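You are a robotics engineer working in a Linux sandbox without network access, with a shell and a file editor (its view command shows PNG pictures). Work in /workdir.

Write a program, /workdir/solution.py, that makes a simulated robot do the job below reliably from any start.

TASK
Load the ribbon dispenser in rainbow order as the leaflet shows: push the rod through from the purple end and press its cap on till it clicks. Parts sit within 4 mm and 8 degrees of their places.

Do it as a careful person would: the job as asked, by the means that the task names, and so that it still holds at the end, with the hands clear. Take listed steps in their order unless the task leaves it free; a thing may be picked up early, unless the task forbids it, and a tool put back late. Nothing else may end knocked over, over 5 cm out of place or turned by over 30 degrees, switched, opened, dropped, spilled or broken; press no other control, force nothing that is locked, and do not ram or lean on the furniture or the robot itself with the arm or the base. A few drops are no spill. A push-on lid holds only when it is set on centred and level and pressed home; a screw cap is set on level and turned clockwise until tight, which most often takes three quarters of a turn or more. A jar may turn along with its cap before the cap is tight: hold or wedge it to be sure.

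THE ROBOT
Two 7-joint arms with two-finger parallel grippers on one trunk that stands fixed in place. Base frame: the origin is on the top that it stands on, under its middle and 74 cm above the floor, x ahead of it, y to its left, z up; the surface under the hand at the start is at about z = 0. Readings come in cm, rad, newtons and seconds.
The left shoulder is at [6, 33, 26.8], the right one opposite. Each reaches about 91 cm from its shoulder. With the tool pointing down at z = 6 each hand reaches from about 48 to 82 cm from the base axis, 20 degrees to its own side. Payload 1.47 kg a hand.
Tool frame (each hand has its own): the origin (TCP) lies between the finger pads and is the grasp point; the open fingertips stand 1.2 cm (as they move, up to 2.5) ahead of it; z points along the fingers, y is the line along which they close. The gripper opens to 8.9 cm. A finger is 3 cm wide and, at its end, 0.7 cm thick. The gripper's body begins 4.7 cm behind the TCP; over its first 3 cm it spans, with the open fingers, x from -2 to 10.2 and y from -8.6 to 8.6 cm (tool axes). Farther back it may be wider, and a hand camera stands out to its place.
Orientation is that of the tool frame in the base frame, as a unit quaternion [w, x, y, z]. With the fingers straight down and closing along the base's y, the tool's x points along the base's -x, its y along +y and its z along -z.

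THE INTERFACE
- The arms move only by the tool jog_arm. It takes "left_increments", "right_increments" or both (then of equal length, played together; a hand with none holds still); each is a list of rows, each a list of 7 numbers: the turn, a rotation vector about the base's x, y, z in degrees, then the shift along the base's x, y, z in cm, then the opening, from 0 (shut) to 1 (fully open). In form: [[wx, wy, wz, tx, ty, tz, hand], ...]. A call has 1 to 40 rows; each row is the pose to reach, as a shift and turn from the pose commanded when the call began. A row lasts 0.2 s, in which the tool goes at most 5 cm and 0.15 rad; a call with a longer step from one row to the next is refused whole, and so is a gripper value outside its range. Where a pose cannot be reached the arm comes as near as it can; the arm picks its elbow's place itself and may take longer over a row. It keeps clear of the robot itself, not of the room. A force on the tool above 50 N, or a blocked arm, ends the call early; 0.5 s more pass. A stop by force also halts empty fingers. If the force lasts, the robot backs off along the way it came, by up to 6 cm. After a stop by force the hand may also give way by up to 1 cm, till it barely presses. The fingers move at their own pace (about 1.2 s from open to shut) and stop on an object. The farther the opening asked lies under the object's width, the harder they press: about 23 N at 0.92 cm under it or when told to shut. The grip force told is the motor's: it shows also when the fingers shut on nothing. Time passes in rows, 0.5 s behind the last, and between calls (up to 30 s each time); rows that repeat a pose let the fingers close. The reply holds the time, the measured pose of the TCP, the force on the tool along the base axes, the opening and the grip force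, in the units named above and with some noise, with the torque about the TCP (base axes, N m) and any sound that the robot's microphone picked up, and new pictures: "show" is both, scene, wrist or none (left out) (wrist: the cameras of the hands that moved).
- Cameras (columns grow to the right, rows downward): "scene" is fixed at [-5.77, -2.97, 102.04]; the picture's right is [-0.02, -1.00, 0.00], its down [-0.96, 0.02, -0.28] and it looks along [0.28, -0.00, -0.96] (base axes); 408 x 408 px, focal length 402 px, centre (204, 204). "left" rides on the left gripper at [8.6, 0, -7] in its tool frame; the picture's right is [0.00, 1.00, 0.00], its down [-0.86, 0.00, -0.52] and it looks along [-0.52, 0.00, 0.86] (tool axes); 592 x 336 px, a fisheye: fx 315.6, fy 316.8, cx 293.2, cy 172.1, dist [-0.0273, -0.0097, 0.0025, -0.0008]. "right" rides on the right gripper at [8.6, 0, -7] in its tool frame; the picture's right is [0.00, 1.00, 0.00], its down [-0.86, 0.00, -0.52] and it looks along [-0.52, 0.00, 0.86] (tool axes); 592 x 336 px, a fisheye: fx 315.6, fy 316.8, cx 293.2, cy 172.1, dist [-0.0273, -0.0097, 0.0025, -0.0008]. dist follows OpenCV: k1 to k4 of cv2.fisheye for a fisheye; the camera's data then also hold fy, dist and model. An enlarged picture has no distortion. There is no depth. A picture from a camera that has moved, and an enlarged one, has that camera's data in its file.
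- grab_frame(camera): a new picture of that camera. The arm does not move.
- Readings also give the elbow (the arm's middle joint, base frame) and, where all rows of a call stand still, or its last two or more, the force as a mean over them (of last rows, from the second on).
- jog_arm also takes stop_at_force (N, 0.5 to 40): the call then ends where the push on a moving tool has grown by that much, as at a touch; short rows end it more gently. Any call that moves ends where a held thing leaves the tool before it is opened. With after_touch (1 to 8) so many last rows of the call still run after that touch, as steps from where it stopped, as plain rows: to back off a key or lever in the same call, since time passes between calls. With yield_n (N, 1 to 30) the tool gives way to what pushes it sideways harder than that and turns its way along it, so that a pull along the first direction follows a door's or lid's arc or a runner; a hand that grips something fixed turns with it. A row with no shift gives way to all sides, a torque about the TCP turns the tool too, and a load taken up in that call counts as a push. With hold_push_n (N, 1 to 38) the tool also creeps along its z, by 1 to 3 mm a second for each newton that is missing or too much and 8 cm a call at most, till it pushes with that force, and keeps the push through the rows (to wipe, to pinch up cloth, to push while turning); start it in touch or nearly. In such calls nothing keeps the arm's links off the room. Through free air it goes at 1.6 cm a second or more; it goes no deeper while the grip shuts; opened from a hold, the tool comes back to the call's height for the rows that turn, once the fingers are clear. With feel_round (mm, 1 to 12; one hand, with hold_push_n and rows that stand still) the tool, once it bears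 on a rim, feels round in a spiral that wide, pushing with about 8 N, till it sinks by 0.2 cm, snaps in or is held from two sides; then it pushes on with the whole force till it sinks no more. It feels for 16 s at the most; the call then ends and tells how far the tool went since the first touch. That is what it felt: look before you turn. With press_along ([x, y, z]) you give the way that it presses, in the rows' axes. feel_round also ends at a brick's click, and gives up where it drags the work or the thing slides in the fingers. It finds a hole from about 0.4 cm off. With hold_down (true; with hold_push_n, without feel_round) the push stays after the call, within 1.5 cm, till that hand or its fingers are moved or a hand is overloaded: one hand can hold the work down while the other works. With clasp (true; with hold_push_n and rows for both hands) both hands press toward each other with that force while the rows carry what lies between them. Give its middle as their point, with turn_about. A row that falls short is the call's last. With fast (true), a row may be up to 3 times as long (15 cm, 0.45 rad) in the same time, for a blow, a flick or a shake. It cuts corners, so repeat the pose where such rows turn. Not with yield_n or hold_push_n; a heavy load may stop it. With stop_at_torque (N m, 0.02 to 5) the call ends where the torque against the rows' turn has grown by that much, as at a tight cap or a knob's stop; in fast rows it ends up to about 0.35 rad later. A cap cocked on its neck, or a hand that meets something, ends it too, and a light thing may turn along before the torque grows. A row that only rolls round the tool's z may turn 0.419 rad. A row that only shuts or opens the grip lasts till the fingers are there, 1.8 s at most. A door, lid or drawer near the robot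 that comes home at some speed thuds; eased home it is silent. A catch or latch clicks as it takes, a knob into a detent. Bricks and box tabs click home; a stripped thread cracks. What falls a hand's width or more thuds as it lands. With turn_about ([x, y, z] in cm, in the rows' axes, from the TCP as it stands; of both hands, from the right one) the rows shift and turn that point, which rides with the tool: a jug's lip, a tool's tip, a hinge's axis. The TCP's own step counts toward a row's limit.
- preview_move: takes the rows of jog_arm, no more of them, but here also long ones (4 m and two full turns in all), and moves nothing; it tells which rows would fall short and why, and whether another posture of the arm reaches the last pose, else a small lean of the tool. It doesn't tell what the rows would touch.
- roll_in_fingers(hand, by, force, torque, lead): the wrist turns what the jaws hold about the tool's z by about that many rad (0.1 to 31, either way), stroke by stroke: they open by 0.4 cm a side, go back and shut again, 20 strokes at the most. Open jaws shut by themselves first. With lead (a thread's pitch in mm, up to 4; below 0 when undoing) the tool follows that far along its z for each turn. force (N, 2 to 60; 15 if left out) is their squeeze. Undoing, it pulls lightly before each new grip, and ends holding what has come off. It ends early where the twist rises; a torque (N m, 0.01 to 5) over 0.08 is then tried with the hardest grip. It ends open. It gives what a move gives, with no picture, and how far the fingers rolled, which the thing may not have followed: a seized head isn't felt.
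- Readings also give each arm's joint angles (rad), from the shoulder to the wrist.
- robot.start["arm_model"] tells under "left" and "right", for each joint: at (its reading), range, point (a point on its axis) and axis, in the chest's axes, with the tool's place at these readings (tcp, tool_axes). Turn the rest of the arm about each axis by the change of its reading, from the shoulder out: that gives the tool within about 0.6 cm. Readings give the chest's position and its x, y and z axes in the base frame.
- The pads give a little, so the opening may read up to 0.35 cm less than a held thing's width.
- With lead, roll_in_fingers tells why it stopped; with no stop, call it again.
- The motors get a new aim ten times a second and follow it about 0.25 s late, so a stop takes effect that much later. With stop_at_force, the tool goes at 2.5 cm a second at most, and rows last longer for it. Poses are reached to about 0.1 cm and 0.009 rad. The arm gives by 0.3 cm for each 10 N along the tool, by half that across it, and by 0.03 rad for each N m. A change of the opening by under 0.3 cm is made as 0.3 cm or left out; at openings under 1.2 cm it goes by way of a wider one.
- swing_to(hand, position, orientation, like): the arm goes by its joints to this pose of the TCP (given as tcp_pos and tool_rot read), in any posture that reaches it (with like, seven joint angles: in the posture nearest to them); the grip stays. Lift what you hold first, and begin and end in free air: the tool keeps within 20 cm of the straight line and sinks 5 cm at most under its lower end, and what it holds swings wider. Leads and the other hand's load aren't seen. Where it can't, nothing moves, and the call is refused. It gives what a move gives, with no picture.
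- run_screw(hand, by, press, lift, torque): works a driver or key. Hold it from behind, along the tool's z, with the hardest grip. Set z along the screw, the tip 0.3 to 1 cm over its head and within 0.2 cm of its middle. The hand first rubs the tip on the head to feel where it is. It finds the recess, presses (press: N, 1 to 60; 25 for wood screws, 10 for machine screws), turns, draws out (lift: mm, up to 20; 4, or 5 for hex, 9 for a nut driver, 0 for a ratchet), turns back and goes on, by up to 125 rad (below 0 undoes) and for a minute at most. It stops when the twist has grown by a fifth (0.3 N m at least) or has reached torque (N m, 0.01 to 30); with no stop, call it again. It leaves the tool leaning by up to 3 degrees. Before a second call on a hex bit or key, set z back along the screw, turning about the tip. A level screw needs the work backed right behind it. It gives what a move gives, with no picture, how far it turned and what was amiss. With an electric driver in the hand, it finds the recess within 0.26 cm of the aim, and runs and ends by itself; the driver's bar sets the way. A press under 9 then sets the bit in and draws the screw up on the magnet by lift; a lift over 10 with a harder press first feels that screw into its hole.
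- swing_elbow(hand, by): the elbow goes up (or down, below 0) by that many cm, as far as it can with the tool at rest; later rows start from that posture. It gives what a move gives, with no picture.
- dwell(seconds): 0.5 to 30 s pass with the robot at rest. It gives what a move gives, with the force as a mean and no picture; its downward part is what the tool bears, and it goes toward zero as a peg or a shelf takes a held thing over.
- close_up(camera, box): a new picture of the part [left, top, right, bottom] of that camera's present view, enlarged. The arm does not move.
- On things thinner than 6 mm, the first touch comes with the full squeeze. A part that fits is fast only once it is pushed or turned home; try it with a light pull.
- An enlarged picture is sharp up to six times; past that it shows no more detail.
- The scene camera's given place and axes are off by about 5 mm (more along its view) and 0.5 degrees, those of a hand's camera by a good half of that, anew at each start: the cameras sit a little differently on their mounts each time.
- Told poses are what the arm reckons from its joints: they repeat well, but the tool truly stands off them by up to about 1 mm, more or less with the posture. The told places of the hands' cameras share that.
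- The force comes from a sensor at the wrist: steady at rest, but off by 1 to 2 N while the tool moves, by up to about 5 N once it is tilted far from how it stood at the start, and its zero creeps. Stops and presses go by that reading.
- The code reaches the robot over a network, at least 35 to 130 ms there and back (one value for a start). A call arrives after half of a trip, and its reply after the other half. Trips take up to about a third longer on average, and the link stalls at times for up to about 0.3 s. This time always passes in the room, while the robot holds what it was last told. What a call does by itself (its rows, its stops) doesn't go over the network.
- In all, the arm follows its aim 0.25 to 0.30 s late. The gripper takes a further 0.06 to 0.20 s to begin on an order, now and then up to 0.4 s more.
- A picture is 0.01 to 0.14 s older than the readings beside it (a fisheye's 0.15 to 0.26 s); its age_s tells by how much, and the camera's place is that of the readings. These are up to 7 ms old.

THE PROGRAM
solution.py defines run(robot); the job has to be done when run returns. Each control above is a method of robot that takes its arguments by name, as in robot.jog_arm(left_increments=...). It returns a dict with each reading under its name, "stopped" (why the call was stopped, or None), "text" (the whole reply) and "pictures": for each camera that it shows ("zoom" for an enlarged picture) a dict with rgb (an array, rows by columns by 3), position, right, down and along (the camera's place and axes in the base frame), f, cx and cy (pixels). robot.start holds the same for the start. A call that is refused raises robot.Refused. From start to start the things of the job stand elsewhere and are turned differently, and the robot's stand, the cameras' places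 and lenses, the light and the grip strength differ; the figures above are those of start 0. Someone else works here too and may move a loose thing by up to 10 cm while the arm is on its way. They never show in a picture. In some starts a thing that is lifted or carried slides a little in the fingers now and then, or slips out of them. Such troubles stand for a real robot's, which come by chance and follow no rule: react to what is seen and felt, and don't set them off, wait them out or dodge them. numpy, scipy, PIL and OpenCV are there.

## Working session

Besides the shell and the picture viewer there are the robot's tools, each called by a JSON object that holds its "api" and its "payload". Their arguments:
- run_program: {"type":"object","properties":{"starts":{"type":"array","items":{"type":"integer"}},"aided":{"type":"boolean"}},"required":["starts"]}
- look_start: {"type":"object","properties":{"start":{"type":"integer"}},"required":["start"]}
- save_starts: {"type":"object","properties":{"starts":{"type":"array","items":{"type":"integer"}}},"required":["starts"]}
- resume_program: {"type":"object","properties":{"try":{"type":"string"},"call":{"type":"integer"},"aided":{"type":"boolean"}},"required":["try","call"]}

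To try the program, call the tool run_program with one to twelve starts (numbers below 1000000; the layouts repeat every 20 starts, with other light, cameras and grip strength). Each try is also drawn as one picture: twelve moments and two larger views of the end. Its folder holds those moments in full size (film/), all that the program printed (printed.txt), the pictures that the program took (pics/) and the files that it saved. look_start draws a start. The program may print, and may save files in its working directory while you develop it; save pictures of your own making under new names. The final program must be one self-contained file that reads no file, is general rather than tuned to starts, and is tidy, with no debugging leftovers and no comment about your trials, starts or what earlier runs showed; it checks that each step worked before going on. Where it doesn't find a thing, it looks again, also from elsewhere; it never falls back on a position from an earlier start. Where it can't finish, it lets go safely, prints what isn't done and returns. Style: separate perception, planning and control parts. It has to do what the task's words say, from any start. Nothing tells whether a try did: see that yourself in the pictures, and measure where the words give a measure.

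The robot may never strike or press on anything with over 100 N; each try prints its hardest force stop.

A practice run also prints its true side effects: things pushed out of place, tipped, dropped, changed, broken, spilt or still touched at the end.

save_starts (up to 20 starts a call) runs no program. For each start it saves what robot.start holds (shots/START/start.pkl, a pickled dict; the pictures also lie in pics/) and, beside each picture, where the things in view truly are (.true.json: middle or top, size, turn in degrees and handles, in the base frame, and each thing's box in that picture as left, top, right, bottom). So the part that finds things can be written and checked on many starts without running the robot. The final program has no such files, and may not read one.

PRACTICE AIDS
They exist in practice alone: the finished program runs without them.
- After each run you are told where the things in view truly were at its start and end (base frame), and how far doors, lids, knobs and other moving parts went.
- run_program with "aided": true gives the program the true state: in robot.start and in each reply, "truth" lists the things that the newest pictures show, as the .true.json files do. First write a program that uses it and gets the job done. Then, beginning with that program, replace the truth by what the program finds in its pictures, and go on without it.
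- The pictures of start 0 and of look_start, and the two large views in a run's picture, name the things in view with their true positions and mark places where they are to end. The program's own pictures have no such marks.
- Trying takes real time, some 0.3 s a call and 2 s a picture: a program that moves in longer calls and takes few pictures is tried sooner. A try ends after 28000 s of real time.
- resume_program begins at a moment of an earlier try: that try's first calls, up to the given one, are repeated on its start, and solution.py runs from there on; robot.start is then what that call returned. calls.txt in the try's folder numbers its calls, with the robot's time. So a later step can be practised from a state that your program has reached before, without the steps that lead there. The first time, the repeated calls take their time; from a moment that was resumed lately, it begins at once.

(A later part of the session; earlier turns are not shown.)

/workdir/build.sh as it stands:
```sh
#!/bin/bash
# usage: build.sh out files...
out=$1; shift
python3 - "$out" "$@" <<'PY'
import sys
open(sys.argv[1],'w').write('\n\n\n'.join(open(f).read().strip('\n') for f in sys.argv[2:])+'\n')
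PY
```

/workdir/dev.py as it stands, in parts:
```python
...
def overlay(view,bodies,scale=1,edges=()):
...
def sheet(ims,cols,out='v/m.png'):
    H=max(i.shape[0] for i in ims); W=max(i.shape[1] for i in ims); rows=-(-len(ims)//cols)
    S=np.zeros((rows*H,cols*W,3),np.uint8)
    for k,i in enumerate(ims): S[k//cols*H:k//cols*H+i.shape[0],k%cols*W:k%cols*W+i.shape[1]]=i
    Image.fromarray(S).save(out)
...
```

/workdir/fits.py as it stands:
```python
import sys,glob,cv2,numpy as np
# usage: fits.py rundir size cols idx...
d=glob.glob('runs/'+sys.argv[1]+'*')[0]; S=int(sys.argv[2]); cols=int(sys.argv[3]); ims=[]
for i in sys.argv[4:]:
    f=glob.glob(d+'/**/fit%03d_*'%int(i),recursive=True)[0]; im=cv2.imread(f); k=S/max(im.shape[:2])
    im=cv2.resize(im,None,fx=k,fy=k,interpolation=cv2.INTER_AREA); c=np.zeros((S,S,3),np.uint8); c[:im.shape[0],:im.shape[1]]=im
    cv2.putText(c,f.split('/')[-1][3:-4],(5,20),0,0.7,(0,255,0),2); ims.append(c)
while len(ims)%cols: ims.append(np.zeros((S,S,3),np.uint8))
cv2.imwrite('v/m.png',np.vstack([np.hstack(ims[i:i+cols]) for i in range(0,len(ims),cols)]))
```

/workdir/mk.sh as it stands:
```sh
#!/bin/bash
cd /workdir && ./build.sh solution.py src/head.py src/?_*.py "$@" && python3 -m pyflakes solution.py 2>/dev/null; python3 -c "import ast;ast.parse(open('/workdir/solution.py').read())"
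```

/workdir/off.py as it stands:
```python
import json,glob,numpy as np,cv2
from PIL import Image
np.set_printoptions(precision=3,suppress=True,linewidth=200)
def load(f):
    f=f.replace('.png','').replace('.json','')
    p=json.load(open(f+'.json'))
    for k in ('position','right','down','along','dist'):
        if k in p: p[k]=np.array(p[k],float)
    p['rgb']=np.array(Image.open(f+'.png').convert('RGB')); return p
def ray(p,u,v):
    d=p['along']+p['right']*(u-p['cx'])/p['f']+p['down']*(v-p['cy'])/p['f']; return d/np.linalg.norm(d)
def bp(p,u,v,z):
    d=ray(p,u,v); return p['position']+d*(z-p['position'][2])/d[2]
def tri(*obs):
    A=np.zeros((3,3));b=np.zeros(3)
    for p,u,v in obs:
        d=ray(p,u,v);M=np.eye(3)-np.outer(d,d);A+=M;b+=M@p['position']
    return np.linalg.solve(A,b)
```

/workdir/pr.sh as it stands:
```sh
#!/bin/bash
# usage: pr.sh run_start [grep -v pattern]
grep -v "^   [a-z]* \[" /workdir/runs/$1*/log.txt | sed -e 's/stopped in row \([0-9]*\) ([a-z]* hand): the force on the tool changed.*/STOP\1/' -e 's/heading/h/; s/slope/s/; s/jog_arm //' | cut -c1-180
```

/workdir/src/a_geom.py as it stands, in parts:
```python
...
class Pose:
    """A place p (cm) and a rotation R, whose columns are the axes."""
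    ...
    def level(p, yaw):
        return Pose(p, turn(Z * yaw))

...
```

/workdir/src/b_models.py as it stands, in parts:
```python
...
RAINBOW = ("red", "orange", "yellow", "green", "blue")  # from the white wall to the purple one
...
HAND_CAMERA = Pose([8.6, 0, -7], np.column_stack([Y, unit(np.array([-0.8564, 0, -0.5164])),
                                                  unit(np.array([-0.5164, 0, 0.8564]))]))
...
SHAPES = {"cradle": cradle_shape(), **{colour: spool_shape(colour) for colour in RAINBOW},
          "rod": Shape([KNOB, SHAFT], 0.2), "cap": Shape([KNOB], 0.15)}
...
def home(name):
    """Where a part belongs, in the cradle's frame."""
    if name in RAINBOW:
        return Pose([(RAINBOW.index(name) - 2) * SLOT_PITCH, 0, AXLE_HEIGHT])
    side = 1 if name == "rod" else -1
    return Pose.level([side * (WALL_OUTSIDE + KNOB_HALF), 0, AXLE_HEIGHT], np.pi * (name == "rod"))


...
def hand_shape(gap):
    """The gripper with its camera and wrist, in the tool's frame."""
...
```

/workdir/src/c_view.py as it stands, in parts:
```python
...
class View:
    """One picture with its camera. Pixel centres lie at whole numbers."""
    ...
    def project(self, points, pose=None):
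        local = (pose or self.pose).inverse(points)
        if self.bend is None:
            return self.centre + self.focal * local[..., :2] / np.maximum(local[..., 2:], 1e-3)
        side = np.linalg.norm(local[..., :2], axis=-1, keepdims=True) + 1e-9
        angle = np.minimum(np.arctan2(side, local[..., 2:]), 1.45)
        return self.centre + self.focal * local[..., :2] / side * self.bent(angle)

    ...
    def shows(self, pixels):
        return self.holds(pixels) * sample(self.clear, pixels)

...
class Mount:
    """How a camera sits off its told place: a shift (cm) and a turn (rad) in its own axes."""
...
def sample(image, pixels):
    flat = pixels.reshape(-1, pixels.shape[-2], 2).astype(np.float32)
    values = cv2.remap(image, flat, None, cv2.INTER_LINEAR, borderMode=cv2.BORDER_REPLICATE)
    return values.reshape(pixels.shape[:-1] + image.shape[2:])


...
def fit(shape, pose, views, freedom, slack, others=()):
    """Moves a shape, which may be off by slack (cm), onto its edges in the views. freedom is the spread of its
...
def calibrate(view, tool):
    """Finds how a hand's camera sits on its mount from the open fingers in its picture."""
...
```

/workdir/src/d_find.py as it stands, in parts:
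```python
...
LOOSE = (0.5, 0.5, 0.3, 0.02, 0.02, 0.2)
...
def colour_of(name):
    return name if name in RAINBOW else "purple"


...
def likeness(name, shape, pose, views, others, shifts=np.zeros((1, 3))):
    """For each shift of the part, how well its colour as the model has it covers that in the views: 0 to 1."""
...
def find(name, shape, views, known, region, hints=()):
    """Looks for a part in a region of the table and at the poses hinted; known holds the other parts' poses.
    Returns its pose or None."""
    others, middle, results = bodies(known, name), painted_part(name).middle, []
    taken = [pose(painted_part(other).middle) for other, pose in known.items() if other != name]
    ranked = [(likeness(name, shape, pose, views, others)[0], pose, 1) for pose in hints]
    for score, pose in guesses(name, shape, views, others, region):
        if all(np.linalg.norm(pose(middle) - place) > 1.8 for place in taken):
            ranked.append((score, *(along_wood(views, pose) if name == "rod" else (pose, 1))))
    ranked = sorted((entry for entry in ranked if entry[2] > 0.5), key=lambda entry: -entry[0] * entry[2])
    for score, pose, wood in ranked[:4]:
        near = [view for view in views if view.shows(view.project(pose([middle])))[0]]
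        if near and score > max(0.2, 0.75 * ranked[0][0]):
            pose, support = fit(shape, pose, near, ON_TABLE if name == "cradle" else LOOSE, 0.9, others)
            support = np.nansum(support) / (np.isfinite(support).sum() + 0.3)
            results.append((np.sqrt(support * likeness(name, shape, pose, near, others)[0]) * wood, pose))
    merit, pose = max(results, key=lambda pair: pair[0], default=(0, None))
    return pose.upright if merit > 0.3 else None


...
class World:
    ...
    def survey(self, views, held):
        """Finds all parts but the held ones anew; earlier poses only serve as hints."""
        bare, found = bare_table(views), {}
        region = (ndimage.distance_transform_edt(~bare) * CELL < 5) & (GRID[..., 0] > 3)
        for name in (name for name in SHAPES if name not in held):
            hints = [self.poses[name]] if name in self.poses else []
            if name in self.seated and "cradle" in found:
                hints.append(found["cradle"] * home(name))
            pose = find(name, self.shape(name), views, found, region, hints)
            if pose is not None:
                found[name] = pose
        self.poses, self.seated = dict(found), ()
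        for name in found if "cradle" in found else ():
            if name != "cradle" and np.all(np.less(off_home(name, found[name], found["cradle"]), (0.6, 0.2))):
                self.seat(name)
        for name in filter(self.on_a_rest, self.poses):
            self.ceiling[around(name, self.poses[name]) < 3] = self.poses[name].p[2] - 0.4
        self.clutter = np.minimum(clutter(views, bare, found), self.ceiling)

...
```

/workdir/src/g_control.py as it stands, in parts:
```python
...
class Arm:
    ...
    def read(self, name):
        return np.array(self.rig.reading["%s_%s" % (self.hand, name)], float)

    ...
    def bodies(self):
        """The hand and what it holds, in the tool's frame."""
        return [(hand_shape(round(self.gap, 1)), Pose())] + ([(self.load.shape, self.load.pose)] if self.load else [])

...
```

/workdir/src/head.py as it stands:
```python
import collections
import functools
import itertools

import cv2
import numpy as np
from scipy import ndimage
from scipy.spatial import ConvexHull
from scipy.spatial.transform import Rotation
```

```bash
cd /workdir && cat >> dev.py <<'EOF'
def run_views(d,nums):
    """survey views of a run; mounts from the finger close-ups"""
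    d=glob.glob('runs/'+d+'*')[0]; V=[]; mounts={}
    files=sorted(glob.glob(d+'/pics/*.png'),key=lambda s:int(s.split('/')[-1].split('_')[0]))
    for i,f in enumerate(files):
        h=f.split('_')[-1][:-4]
        if h in('left','right') and h not in mounts and i+1<len(files) and 'zoom' in files[i+1]:
            m=mounts[h]=Mount(.2,.004); rgb=load(f)['rgb'].reshape(-1,3)+1.0
            m.balance=(1/np.median(rgb/rgb.mean(1,keepdims=True),0)).astype(np.float32)
            calibrate(View(load(files[i+1]),m),View(load(f),m).told*HAND_CAMERA.inverse)
    for n in nums:
        f=glob.glob(d+'/pics/%03d_*.png'%n)[0]; v=View(load(f),mounts[f.split('_')[-1][:-4]])
        v.hands=[(hand_shape(8.9),v.told*HAND_CAMERA.inverse)]; V.append(v)
    return V
EOF
cat > /tmp/t.py <<'EOF'
exec(open('dev.py').read())
V=run_views('014_start3',[307,310,313,322,325,328])
c=Pose.level([38.1,-20,0],np.radians(75)); known={'cradle':c,**{n:c*home(n) for n in RAINBOW[:4]}}
o=bodies(known); p=c*home('blue')
print(likeness('blue',SHAPES['blue'],p,V,o), [likeness('blue',SHAPES['blue'],p,[v],o) for v in V])
near=[v for v in V if v.shows(v.project([p.p]))[0]]
print(fit(SHAPES['blue'],p,near,LOOSE,.9,o))
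sheet([overlay(v,[(SHAPES['blue'],p)],1) for v in V],3)
for v in near: print(sample(v.hsv,v.project([p([0,0,2.55])])))
EOF
python3 /tmp/t.py
```

```text
[0.658] [array([0.]), array([0.461]), array([0.569]), array([0.479]), array([0.543]), array([0.])]
([39.46 -15.05 4.05] heading 75.3 slope -1.0, array([0.634, 0.654, 0.586, 0.483]))
[[218.82    0.651   0.611]]
[[219.666   0.647   0.622]]
[[219.244   0.648   0.68 ]]
[[219.667   0.625   0.647]]
```

View /workdir/v/m.png

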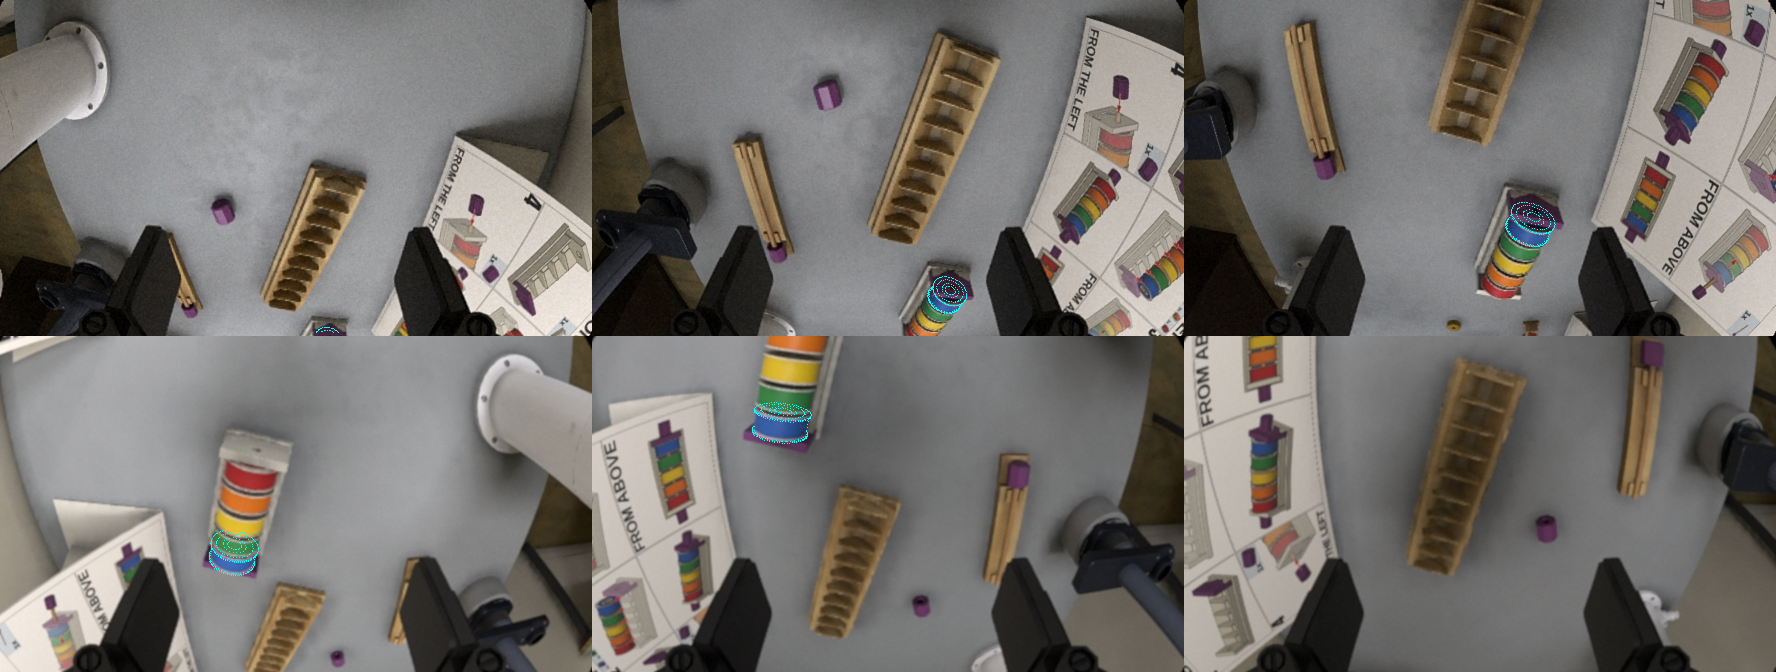

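```bash
cd /workdir && python3 - <<'PY'
s=open('src/d_find.py').read()
s=s.replace("for other, pose in known.items() if other != name]","for other, pose in known.items() if colour_of(other) == colour_of(name)]")
s=s.replace('''            if name in self.seated and "cradle" in found:''','''            if "cradle" in found:''')
open('src/d_find.py','w').write(s)
PY
./mk.sh t_debug.py
```

```text
(no output)
```

{"api": "resume_program", "payload": {"try": "012_start3", "call": 262, "aided": true}}

```text
start 3: the program ran to its end; ended at 1201 s after 361 calls; force stops 0; side effects: spool orange is still touched; spool yellow is still touched; picture: runs/015_start3/film.png
truly, at the start (base frame, cm): dispenser cradle middle [36.7, -25.4, 2.9], turned -141.0 degrees; red ribbon spool middle [33.6, 1.8, 4.2], turned -17.0 degrees; orange ribbon spool middle [38.1, 16.7, 4.2], turned -17.0 degrees; yellow ribbon spool middle [32.1, -3.2, 4.2], turned -17.0 degrees; green ribbon spool middle [36.6, 11.7, 4.2], turned -17.0 degrees; blue ribbon spool middle [35.1, 6.8, 4.2], turned -17.0 degrees; wooden rod middle [14.6, -0.6, 2.0], turned 93.0 degrees; purple end cap middle [24.4, 13.3, 1.2], turned 102.0 degrees; spool rest middle [35.1, 6.8, 1.8], turned -107.0 degrees; leaflet middle [60.4, 2.1, 13.3], turned -95.0 degrees; letter a block middle [43.5, -43.8, 1.4], turned -87.0 degrees; thumb nut middle [29.0, -43.5, 0.6], turned 0.0 degrees; letter o block middle [43.9, -49.0, 1.4], turned -94.0 degrees; rod rest middle [14.6, -1.0, 1.1], turned -87.0 degrees; letter k block middle [43.5, -54.2, 1.4], turned -90.0 degrees
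truly, at the end (base frame, cm): dispenser cradle middle [26.0, 24.0, 9.6], turned 45.0 degrees; red ribbon spool middle [22.4, 20.3, 11.1], turned 173.0 degrees; orange ribbon spool middle [24.2, 22.1, 11.0], turned -153.0 degrees; yellow ribbon spool middle [26.0, 24.0, 11.4], turned -162.0 degrees; green ribbon spool middle [27.9, 25.9, 10.9], turned -166.0 degrees; blue ribbon spool middle [29.7, 27.7, 10.8], turned -162.0 degrees; wooden rod middle [27.1, 25.1, 11.0], turned -37.0 degrees; purple end cap middle [35.0, -30.9, 1.2], turned 74.0 degrees; spool rest middle [35.0, 6.8, 1.8], turned -107.0 degrees; rod rest middle [14.6, -1.0, 1.1], turned -87.0 degrees; letter a block middle [43.5, -43.8, 1.4], turned -87.0 degrees; letter o block middle [43.9, -49.0, 1.4], turned -94.0 degrees; letter k block middle [43.5, -54.2, 1.4], turned -90.0 degrees; thumb nut middle [29.0, -43.5, 0.6], turned 0.0 degrees; leaflet middle [60.9, -62.0, 13.3], turned -90.0 degrees; leaflet middle [60.4, 2.1, 13.3], turned -95.0 degrees
#101 time: 642.8
left_tcp_pos: [41.54, -8.22, 5.55]
left_tool_rot: [-0.005, 0.791, 0.611, 0.005]
left_force: [1.2, 17.9, 5.8]
left_wrist_torque: [0.14, -0.03, -0.08]
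left_finger_gap: 0.0
left_grip_force: 22.4
left_joint angles: [0.867, 0.482, -0.007, 1.92, -0.01, 0.75, 2.187]
left_elbow: [17.8, 19.11, 50.4]
right_tcp_pos: [35.41, -29.14, 5.84]
right_tool_rot: [-0.008, -0.594, 0.804, -0.004]
right_force: [-7.2, -23.3, 3.2]
right_wrist_torque: [-0.34, 0.04, 0.0]
right_finger_gap: 2.39
right_grip_force: 27.9
right_joint angles: [0.049, -0.223, 0.096, 2.847, 0.014, 0.529, 1.998]
right_elbow: [4.61, -32.6, 56.5]
right joints allow a turn about the tool's z of: [1.222, -5.934]
chest position: [0.01, 0.0, 26.82]
chest axes: [[1.0, 0.0, 0.0001], [0.0, 1.0, 0.0], [-0.0001, 0.0, 1.0]]
#108 the cap is not as expected
#162 the rod is not as expected
#230 the left hand did not get to its goal (stopped in row 2 (left hand): the force on the tool changed by as much as was asked; the commanded pose now lies on the row's line, as far along as the tool got)
#293 the rod is not as expected
#331 the cradle is not as expected
#334 the cradle is not as expected
#361 the cradle has slipped out
```

```bash
cd /workdir && ./pr.sh 015_start3 | grep -v "^left_\|^right_\|^chest" | sed -n '3,80p'
```

```text
#32 cpu36 insert_rod 
#32 cpu37 take rod left c0.0 -> [44.93 4.93 4.11] h -105.2 s -0.0
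  fit000 #36 rod [14.96 -8.65 2.02] h 93.3 s 0.1 moved [-0.04 -0.02  0.15] sup [0.83] err [-0.11  0.1   0.03] 0.3
  fit001 #38 rod [14.97 -8.64 1.97] h 93.3 s 0.2 moved [ 0.01 -0.01 -0.04] sup [0.86] err [-0.1   0.1   0.01] 0.3
   #40 t540 left p[15.03 -9.32  3.73] f[-0.5 -0.2  0.2] gap 4.00  
  fit002 #44 rod [14.95 -8.58 10.78] h 93.3 s 0.1 moved [ 0.04  0.02 -0.05] sup [0.74] err [-0.04  0.01 -0.01] 84.3
  fit003 #47 rod [44.82 4.83 10.78] h -105.5 s -2.2 moved [ 0.08 -0.05  0.08] sup [0.87] err [ 0.02  0.01 -0.02] 6.5
  fit004 #50 cradle [38.08 -20.11 -0.03] h 74.9 s 0.1 moved [-0.06  0.03 -0.03] sup [0.68] err [-0.12 -0.01 -0.03] -0.1
   #52 t559 left p[45.1   5.74  5.86] f[-0.5  0.4  0.1] gap 2.39  
  fit005 #58 cradle [38.07 -20.08 -0.02] h 74.7 s -0.1 moved [ 0.03  0.02 -0.02] sup [0.6  0.72] err [-0.07  0.01 -0.02] -0.3
  fit007 #58 rod [44.86 4.81 4.14] h -105.1 s -0.1 moved [ 0.11  0.03 -0.05] sup [0.78 0.77] err [ 0.17  0.04 -0.07] 9.9
  fit009 #62 cradle [38.08 -20.12 -0.02] h 74.8 s -0.2 moved [-0.04 -0.02 -0.02] sup [0.81] err [-0.11 -0.01 -0.03] -0.2
   #64 t575 right p[ 35.49 -29.38   5.05] f[-0.3  0.3  0.4] gap 2.97  
   #65 t576 right p[ 35.73 -28.85   5.07] f[-0.2  0.4  0.5] gap 2.97  
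   #67 t585 left p[ 40.51 -11.32   5.92] f[0.3 3.4 0.7] gap 2.39  
#68 cpu42 let_go left
  fit010 #72 cradle [38.01 -20.39 -0.01] h 74.8 s -0.2 moved [-0.28 -0.   -0.01] sup [0.79] err [ 0.02 -0.   -0.01] -0.2
  fit011 #73 rod [40.23 -12.14 4.04] h -105.0 s 0.2 moved [ 0.02 -0.01 -0.13] sup [0.87] err [ 0.03 -0.03 -0.04] -88.0
#73 cpu43 press_cap 
#73 cpu43 take cap right c0.0 -> [34.99 -31.52 4.23] h 74.8 s -0.2
  fit012 #79 cap [24.46 13.25 1.01] h 102.4 s 1.4 moved [ 0.05 -0.09  0.  ] sup [0.59] err [-0.06 -0.05 -0.19] -179.6
  fit013 #81 cap [24.47 13.28 1.09] h 102.5 s 4.5 moved [ 0.03 -0.01  0.08] sup [0.7] err [-0.04 -0.06 -0.11] -179.5
   #83 t608 right p[24.64 12.51  2.79] f[-0.2  0.3  0.3] gap 3.96  
  fit014 #87 cap [24.45 13.40 10.76] h 103.1 s 5.4 moved [ 0.14 -0.   -0.05] sup [0.52] err [-0.02 -0.05 -0.14] 83.1
  fit015 #93 cradle [38.04 -20.38 -0.12] h 75.0 s -0.1 moved [ 0.02 -0.03 -0.12] sup [0.9] err [ 0.04 -0.03 -0.12] 0.0
   #95 t629 left p[41.24 -8.51  5.56] f[-0.3  0.   0.1] gap 0.00  
   #96 t631 left p[40.99 -9.21  5.6 ] f[ 0.  -0.1  0.1] gap 0.00  
  fit016 #97 cradle [37.99 -20.61 -0.01] h 74.8 s -0.2 moved [-0.24 -0.01 -0.01] sup [0.8] err [-0.2  -0.04 -0.01] -0.2
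   #98 t635 right p[ 34.77 -32.41   5.96] f[-0.1  0.4  0.2] gap 2.39  
  fit017 #99 cap [35.00 -31.72 4.17] h 75.6 s -1.1 moved [-0.04 -0.03  0.02] sup [0.65] err [-0.02 -0.   -0.13] 176.6
   #101 t643 right p[ 35.41 -29.14   5.84] f[ -7.2 -23.3   3.2] gap 2.39  
time: 642.8
right joints allow a turn about the tool's z of: [1.222, -5.934]
#103 cpu47 let_go right
  fit018 #107 cradle [38.06 -20.37 -0.07] h 74.0 s 0.0 moved [ 0.25 -0.01 -0.07] sup [0.82] err [-0.08  0.02 -0.07] -0.0
  fit019 #108 cap [35.62 -28.63 4.13] h 76.1 s -0.1 moved [-0.06  0.06  0.01] sup [0.] err [ 2.16 -0.11  2.94] -177.9
the cap is not as expected
#108 cpu48 recover 
#108 cpu48 survey 
  seated ('red', 'orange', 'yellow', 'green', 'blue') cal [np.True_, np.True_]
#136 cpu101 move_cradle 
#136 cpu134 take cradle right c0.0 -> [26.00 24.00 0.00] h 45.0 s 0.0
  fit020 #140 cradle [37.91 -20.35 -0.05] h 73.9 s 0.2 moved [-0.01  0.17 -0.05] sup [0.61] err [-0.11  0.16 -0.05] -0.1
  fit021 #142 cradle [37.92 -20.36 -0.07] h 73.9 s 0.3 moved [-0.   -0.01 -0.07] sup [0.59] err [-0.12  0.15 -0.07] -0.1
   #144 t735 right p[ 37.97 -20.32   3.58] f[-0.3  0.4  0.8] gap 7.57  
  fit022 #148 cradle [37.75 -20.24 8.80] h 73.9 s 1.2 moved [0.16 0.13 0.07] sup [0.46] err [-0.04  0.17  0.  ] -0.1
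#148 cpu137 lay_down right 
  fit023 #151 cradle [25.96 23.92 8.78] h 45.0 s 0.2 moved [-0.04 -0.05 -0.01] sup [0.45] err [-0.02  0.05 -0.02] -0.0
   #152 t751 right p[26.04 23.88  4.19] f[-0.5  0.3 -4.4] gap 6.00  
   #153 t753 right p[26.04 23.89  3.71] f[-0.4  0.4 -4.3] gap 6.00 STOP7
#153 cpu139 let_go right
  fit024 #156 cradle [25.91 23.99 -0.01] h 44.9 s 0.1 moved [-0.07  0.05 -0.01] sup [0.59] err [-0.08  0.05 -0.01] -0.1
#156 cpu139 insert_rod 
#156 cpu140 take rod left c0.0 -> [44.26 42.25 4.26] h -135.1 s -0.1
  fit025 #162 rod [40.74 -11.26 3.96] h -110.3 s -0.8 moved [ 0.01  0.01 -0.05] sup [0.03] err [37.36 25.31  0.25] 115.7
the rod is not as expected
#162 cpu141 recover 
#162 cpu141 survey 
  seated ('red', 'orange', 'yellow', 'green', 'blue', 'rod') cal [np.True_, np.True_]
#188 cpu177 move_cradle 
#188 cpu192 take cradle left c0.0 -> [40.00 -14.00 0.00] h 75.0 s 0.0
  fit026 #192 cradle [25.97 23.98 -0.02] h 45.0 s 0.3 moved [ 0.12  0.04 -0.02] sup [0.66] err [-0.05  0.   -0.02] -0.0
  fit027 #194 cradle [25.97 23.95 -0.03] h 45.0 s -0.4 moved [-0.02 -0.02 -0.03] sup [0.66] err [-0.04 -0.01 -0.03] 0.0
   #196 t852 left p[25.93 24.    3.57] f[-0.3  0.4 -0.1] gap 7.57  
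  fit028 #200 cradle [26.04 23.97 8.50] h 44.9 s -0.1 moved [ 0.04 -0.01 -0.46] sup [0.48] err [ 0.01 -0.04  0.  ] -0.1
#200 cpu195 lay_down left 
  fit029 #203 cradle [39.97 -13.94 8.40] h 74.9 s 0.1 moved [0.01 0.01 0.01] sup [0.48] err [0.05 0.05 0.  ] -0.1
   #204 t867 left p[ 39.95 -14.04   4.67] f[ 0.   0.2 -5.1] gap 6.00  
   #205 t870 left p[ 39.95 -14.     4.07] f[-0.5 -0.2 -4.8] gap 6.00 STOP8
#205 cpu196 let_go left
  fit030 #208 cradle [40.03 -14.06 -0.04] h 75.1 s -0.4 moved [-0.05 -0.04 -0.04] sup [0.69] err [-0.03 -0.04 -0.04] 0.1
#208 cpu197 press_cap 
#208 cpu198 take cap right c0.0 -> [37.06 -25.19 4.23] h 75.1 s -0.4
  fit031 #214 cap [35.03 -30.86 1.06] h 74.2 s 0.8 moved [ 0.02 -0.   -0.1 ] sup [0.68] err [-0.15 -0.07 -0.14] -179.8
  fit032 #216 cap [35.02 -30.87 1.13] h 74.1 s 4.5 moved [-0.01  0.    0.06] sup [0.7] err [-0.16 -0.07 -0.06] -179.9
   #218 t891 right p[ 34.79 -31.62   2.84] f[-0.2  0.3  0.8] gap 3.96  
  fit033 #222 cap [35.11 -30.77 10.66] h 74.3 s 5.5 moved [ 0.14 -0.01 -0.12] sup [0.59] err [ 0.    0.   -0.25] 87.3
  fit034 #228 cradle [40.02 -14.02 -0.10] h 75.1 s -0.0 moved [ 0.04  0.02 -0.1 ] sup [0.72] err [-0.01 -0.02 -0.1 ] 0.1
```

```bash
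cd /workdir && python3 fits.py 015_start3 420 4 9 10 11 12 13 14 15 16 17 18 31 32
```

```text
(no output)
```

View /workdir/v/m.png

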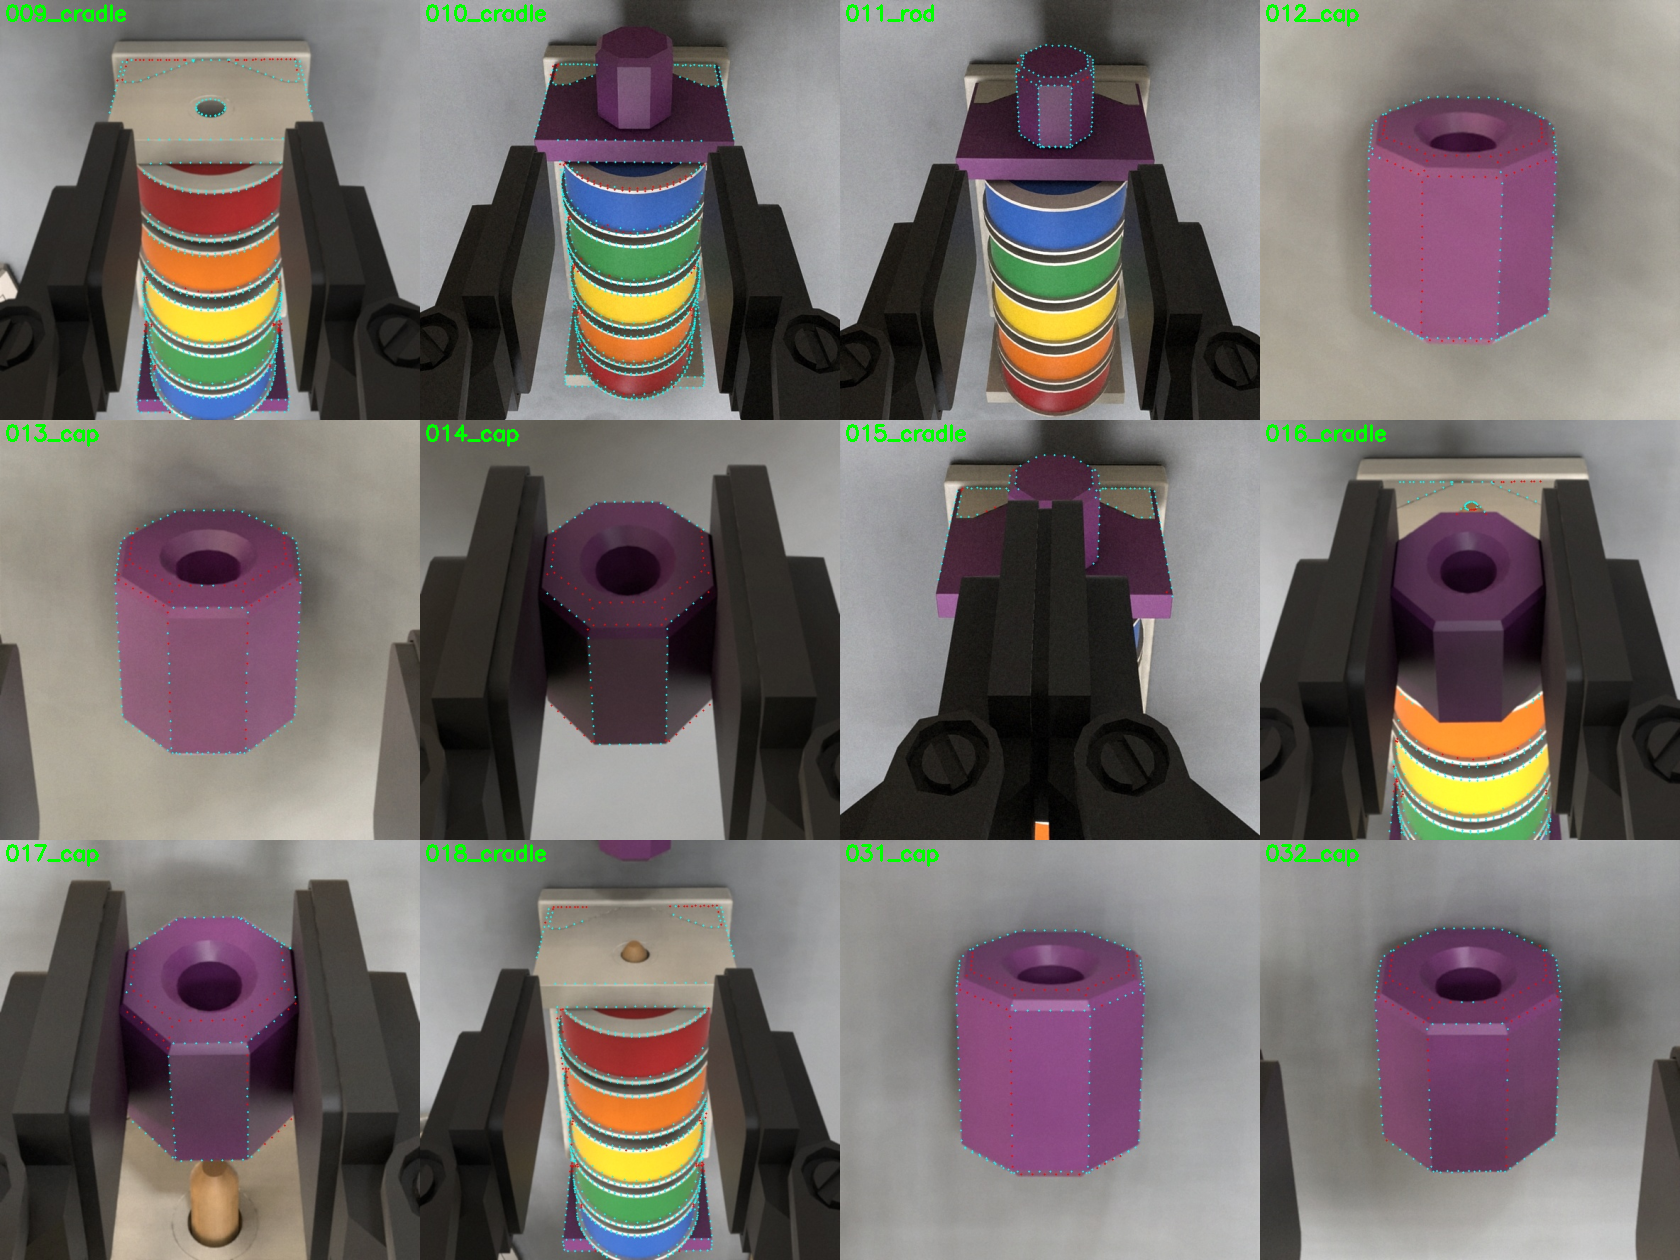

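```bash
cd /workdir; ls; wc -l src/* t_debug.py dev.py; cat mk.sh pr.sh
```

```text
build.sh
cal1.pkl
cal1.py
cal2.py
cal3.pkl
cal3.py
cal4.py
cal5.pkl
cal5.py
colstat.py
d1.py
d2.py
d3.py
dev.py
dimfit.py
f1.py
fits.py
k1.py
k2.py
lib0.py
m1.py
m2.py
m3.py
m4.py
mk.sh
mont.py
off.py
p1.py
p2.py
pics
pr.sh
runs
shots
solution.py
src
start0
t_debug.py
t_survey.py
v
  132 src/a_geom.py
   99 src/b_models.py
  186 src/c_view.py
  213 src/d_find.py
   77 src/e_kin.py
  230 src/f_plan.py
  117 src/g_control.py
  303 src/h_task.py
    9 src/head.py
   78 t_debug.py
   86 dev.py
 1530 total
#!/bin/bash
cd /workdir && ./build.sh solution.py src/head.py src/?_*.py "$@" && python3 -m pyflakes solution.py 2>/dev/null; python3 -c "import ast;ast.parse(open('/workdir/solution.py').read())"
#!/bin/bash
# usage: pr.sh run_start [grep -v pattern]
grep -v "^   [a-z]* \[" /workdir/runs/$1*/log.txt | sed -e 's/stopped in row \([0-9]*\) ([a-z]* hand): the force on the tool changed.*/STOP\1/' -e 's/heading/h/; s/slope/s/; s/jog_arm //' | cut -c1-180
```

```bash
cd /workdir; cat src/head.py src/a_geom.py src/b_models.py
```

```text
import collections
import functools
import itertools

import cv2
import numpy as np
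from scipy import ndimage
from scipy.spatial import ConvexHull
from scipy.spatial.transform import Rotation
# ---------------------------------------------------------------- geometry

X, Y, Z = np.eye(3)


def unit(v):
    return v / np.linalg.norm(v, axis=-1, keepdims=True)


def turn(vector):
    """The rotation matrix of a rotation vector in rad."""
    return cv2.Rodrigues(np.array(vector, float))[0]


def turn_vector(rotation):
    return Rotation.from_matrix(rotation).as_rotvec()


def wrap(angle):
    return (angle + np.pi) % (2 * np.pi) - np.pi


class Pose:
    """A place p (cm) and a rotation R, whose columns are the axes."""

    def __init__(self, p=(0, 0, 0), R=np.eye(3)):
        self.p, self.R = np.array(p, float), np.array(R, float)

    @staticmethod
    def level(p, yaw):
        return Pose(p, turn(Z * yaw))

    def __mul__(self, other):
        return Pose(self(other.p), self.R @ other.R)

    def __call__(self, points):
        return np.asarray(points, float) @ self.R.T + self.p

    def __repr__(self):
        return "[%.2f %.2f %.2f] heading %.1f slope %.1f" % (
            *self.p, np.degrees(self.yaw), np.degrees(np.arcsin(np.clip(self.axis[2], -1, 1))))

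    @property
    def inverse(self):
        return Pose(-self.R.T @ self.p, self.R.T)

    @property
    def axis(self):
        return self.R[:, 0]

    @property
    def yaw(self):
        return np.arctan2(self.R[1, 0], self.R[0, 0])

    @property
    def upright(self):
        """Rolled about its x so that its z points up as far as it can."""
        return self * Pose(R=turn(X * np.arctan2(-self.R[2, 1], self.R[2, 2])))

    def shifted(self, by):
        return Pose(self.p + by, self.R)

    def nudged(self, change):
        """Shifted by change[:3] and turned by change[3:], both in its own axes."""
        return self * Pose(change[:3], turn(change[3:]))

    def apart(self, other):
        """The distance (cm) and the angle (rad) to another pose."""
        return np.linalg.norm(self.p - other.p), np.linalg.norm(turn_vector(self.R.T @ other.R))


class Solid:
    """A convex body of one colour, with the edges that a picture can show."""

    def __init__(self, corners, colour=None, traced=True):
        self.corners, self.colour, self.traced = np.array(corners, float), colour, traced
        hull = ConvexHull(self.corners)
        self.planes, face = np.unique(hull.equations.round(5) + 0.0, axis=0, return_inverse=True)
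        face = face.ravel()
        edges = [(*np.delete(triangle, k), face[i], face[j])
                 for i, triangle in enumerate(hull.simplices) for k, j in enumerate(hull.neighbors[i])
                 if i < j and hull.equations[i, :3] @ hull.equations[j, :3] < 0.9999]
        self.edges = np.array(edges)


def box(x, y, z, colour=None, traced=True):
    return Solid([(a, b, c) for a in x for b in y for c in z], colour, traced)


def lathe(profile, sides, colour=None, traced=True):
    """A prism about the x axis, flat on top; the profile lists (x, distance of the flats)."""
    angles = (np.arange(sides) + 0.5) * 2 * np.pi / sides
    corner = 1 / np.cos(np.pi / sides) if sides < 12 else 1
    return Solid([(x, r * corner * np.sin(a), r * corner * np.cos(a)) for x, r in profile for a in angles],
                 colour, traced)


class Shape:
    """A group of solids, which may shift against each other by play, with sample points along their edges."""

    def __init__(self, solids, spacing=0.3, play=0.03):
        self.solids, self.play = solids, play
        self.corners = np.concatenate([s.corners for s in solids])
        self.middle = (self.corners.min(axis=0) + self.corners.max(axis=0)) / 2
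        self.radius = np.linalg.norm(self.corners - self.middle, axis=1).max()
        samples = []
        for solid in (s for s in solids if s.traced):
            for a, b, one, other in solid.edges:
                start, line = solid.corners[a], solid.corners[b] - solid.corners[a]
                count = max(1, round(np.linalg.norm(line) / spacing))
                samples += [(start + line * (k + 0.5) / count, unit(line),
                             solid.planes[one, :3], solid.planes[other, :3]) for k in range(count)]
        self.points, self.tangents, self.normal_a, self.normal_b = np.reshape(samples, (-1, 4, 3)).swapaxes(0, 1)
        self.sharp = np.sum(self.normal_a * self.normal_b, axis=1) < 0.85


def cast(bodies, origin, rays):
    """Distance and colour of what each unit ray meets first among bodies, a list of (shape, pose)."""
    depth, colour = np.full(len(rays), np.inf), np.full(len(rays), "", object)
    for shape, pose in bodies:
        start, local = pose.inverse(origin), rays @ pose.R
        if np.linalg.norm(np.cross(local, shape.middle - start), axis=1).min(initial=np.inf) > shape.radius:
            continue
        for solid in shape.solids:
            slope = local @ solid.planes[:, :3].T
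            slope[slope == 0] = 1e-12
            reach = -(solid.planes[:, :3] @ start + solid.planes[:, 3]) / slope
            enter = np.where(slope < 0, reach, -np.inf).max(axis=1)
            leave = np.where(slope > 0, reach, np.inf).min(axis=1)
            hit = (enter > 0) & (enter < leave) & (enter < depth)
            depth[hit], colour[hit] = enter[hit], solid.colour or "plain"
    return depth, colour
# ---------------------------------------------------------------- the things and the robot, in cm
# Every part has its x along the rod's line: the cradle's toward its purple wall, the rod's from the
# middle of its knob toward its tip, and the cap's toward its hole.

RAINBOW = ("red", "orange", "yellow", "green", "blue")  # from the white wall to the purple one
SLOT_PITCH, AXLE_HEIGHT = 2.6, 4.2
WALL_INSIDE, WALL_OUTSIDE, WALL_WIDTH, TROUGH_WIDTH = 6.35, 7.25, 6.3, 6.0
SPOOL_RADIUS, SPOOL_HALF = 2.7, 1.05
KNOB_RADIUS, KNOB_HALF, SHAFT_RADIUS, ROD_REACH = 1.205, 1.3, 0.405, 17.15
FULL_GAP, FINGER_HALF = 8.9, 1.65
# The robot's own post with its bracket and the bases of its arms, as round columns: x, y, radius, height.
FIXTURES = ((-0.7, 0, 2.8, 40), (0, 0, 5, 10), (5.5, 0.9, 2.2, 10.3), (5.5, -0.9, 2.2, 10.3),
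            (6, 33, 6.5, 40), (6, -33, 6.5, 40))
HAND_CAMERA = Pose([8.6, 0, -7], np.column_stack([Y, unit(np.array([-0.8564, 0, -0.5164])),
                                                  unit(np.array([-0.5164, 0, 0.8564]))]))


def disc(x, radius, height=0.0, colour=None):
    """A circle drawn on a face that looks along x, away from the part's middle."""
    return Solid(lathe([(x - 0.005, radius), (x + 0.005, radius)], 20).corners + Z * height, colour)


def cradle_shape():
    solids = [box((-7.5, 7.5), (-3.6, 3.6), (0, 1.25), traced=False)]
    for side, colour in ((1, "purple"), (-1, None)):
        solids.append(box((side * WALL_INSIDE, side * WALL_OUTSIDE), (-WALL_WIDTH / 2, WALL_WIDTH / 2), (1.25, 5.8), colour))
        solids.append(Solid([(x, side * y, z) for x in (-WALL_OUTSIDE - 0.01, WALL_OUTSIDE + 0.01)
                             for y, z in ((3.0, 1.25), (3.0, 2.7), (2.5, 2.7), (0.5, 1.27))]))
        solids += [disc(x, 0.72 if x == max(side * WALL_INSIDE, side * WALL_OUTSIDE) else 0.46, AXLE_HEIGHT, colour)
                   for x in (side * WALL_INSIDE, side * WALL_OUTSIDE)]
    for k in (-1.5, -0.5, 0.5, 1.5):
        solids.append(Solid([(k * SLOT_PITCH + side * x, y, z) for side in (1, -1) for y in (-2.2, 2.2)
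                             for x, z in ((0.155, 1.3), (0.155, 3.17), (0.055, 3.6))]))
    return Shape(solids)


def spool_shape(colour):
    solids = [lathe([(-0.93, 2.55), (0.93, 2.55)], 36, colour)]
    solids += [lathe([(side * 0.93, SPOOL_RADIUS), (side * SPOOL_HALF, SPOOL_RADIUS)], 36) for side in (1, -1)]
    for side in (1, -1):
        solids += [disc(side * SPOOL_HALF, 2.11, colour=colour), disc(side * (SPOOL_HALF + 0.01), 1.31),
                   disc(side * (SPOOL_HALF + 0.02), 0.8)]
    return Shape(solids)


KNOB = lathe([(-KNOB_HALF, 1.02), (-1.1, KNOB_RADIUS), (1.21, KNOB_RADIUS), (KNOB_HALF, 1.12)], 8, "purple")
SHAFT = lathe([(KNOB_HALF, SHAFT_RADIUS), (ROD_REACH - 0.35, SHAFT_RADIUS), (ROD_REACH, 0.17)], 24)
SHAPES = {"cradle": cradle_shape(), **{colour: spool_shape(colour) for colour in RAINBOW},
          "rod": Shape([KNOB, SHAFT], 0.2), "cap": Shape([KNOB], 0.15)}
# The ways in which a part can lie: the height of its origin, and how far its x dips.
LIES = {"cradle": [(0, 0)], "rod": [(2.0, 0), (1.25, 0.05)], "cap": [(KNOB_RADIUS, 0), (KNOB_HALF, -np.pi / 2)],
        **{colour: [(AXLE_HEIGHT, 0), (SPOOL_RADIUS, 0), (SPOOL_HALF, -np.pi / 2)] for colour in RAINBOW}}


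def home(name):
    """Where a part belongs, in the cradle's frame."""
    if name in RAINBOW:
        return Pose([(RAINBOW.index(name) - 2) * SLOT_PITCH, 0, AXLE_HEIGHT])
    side = 1 if name == "rod" else -1
    return Pose.level([side * (WALL_OUTSIDE + KNOB_HALF), 0, AXLE_HEIGHT], np.pi * (name == "rod"))


@functools.cache
def loaded_cradle(seated):
    """The cradle with these parts in it."""
    parts = [Solid(home(name)(solid.corners), solid.colour) for name in seated for solid in SHAPES[name].solids[:3]]
    return Shape(SHAPES["cradle"].solids + parts, play=0.1) if parts else SHAPES["cradle"]


def fingertip(gap):
    """How far the fingertips stand ahead of the TCP; they swing on links."""
    return float(np.interp(gap, (0, 0.8, 2.4, 3.5, 5.3, 6.5, 7.7, 8.9), (2.43, 2.5, 2.53, 2.47, 2.24, 2, 1.66, 1.2)))


@functools.cache
def hand_shape(gap):
    """The gripper with its camera and wrist, in the tool's frame."""
    tip, inner = fingertip(gap), gap / 2
    knuckle, behind = np.interp(gap, (0, 2.4, 5.3, 8.9), (5.6, 6.5, 7.6, 8.8)), np.interp(gap, (2.4, 8.9), (4.2, 6.4))
    boxes = [((-2.2, 2.2), (-5.4, 5.4), (-4.2, -7.5)), ((-5.6, 4), (-5.4, 5.4), (-7.5, -13)),
             ((7, 11.2), (-2.2, 2.2), (-6.4, -12)), ((-4.5, 4.5), (-4.5, 4.5), (-13, -30))]
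    solids = [box(*sides, "hand") for sides in boxes]
    for side in (1, -1):
        link = [(inner + 0.6, tip - 2), (inner + 1.5, tip - 2), (inner - 0.3, tip - 5), (knuckle, -behind),
                (knuckle, -behind - 2), (0, -7)]
        solids += [box((-FINGER_HALF, FINGER_HALF), (side * (inner - 0.05), side * (inner + 0.7)), (tip, tip - 4.1), "hand"),
                   Solid([(x, side * y, z) for x in (-1.5, 1.5) for y, z in link], "hand")]
    return Shape(solids, 1.0)


def finger_outline():
    """The ends of the open fingers, exactly as their own camera sees them."""
    solids = []
    for side in (1, -1):
        for width, tip, inner, outer in ((1.41, 1.09, 4.44, 4.64), (1.65, 1.05, 4.64, 5.12)):
            solids.append(Solid([(sign * x, side * y, z) for sign in (1, -1) for y in (inner, outer)
                                 for x, z in ((width - 0.17, tip), (width, tip - 0.17), (width, -2))], "black"))
        solids.append(box((-1.7, 1.7), (side * 4.8, side * 6), (-0.5, -4), "hand", False))
    return Shape(solids, 0.08, 0)
```

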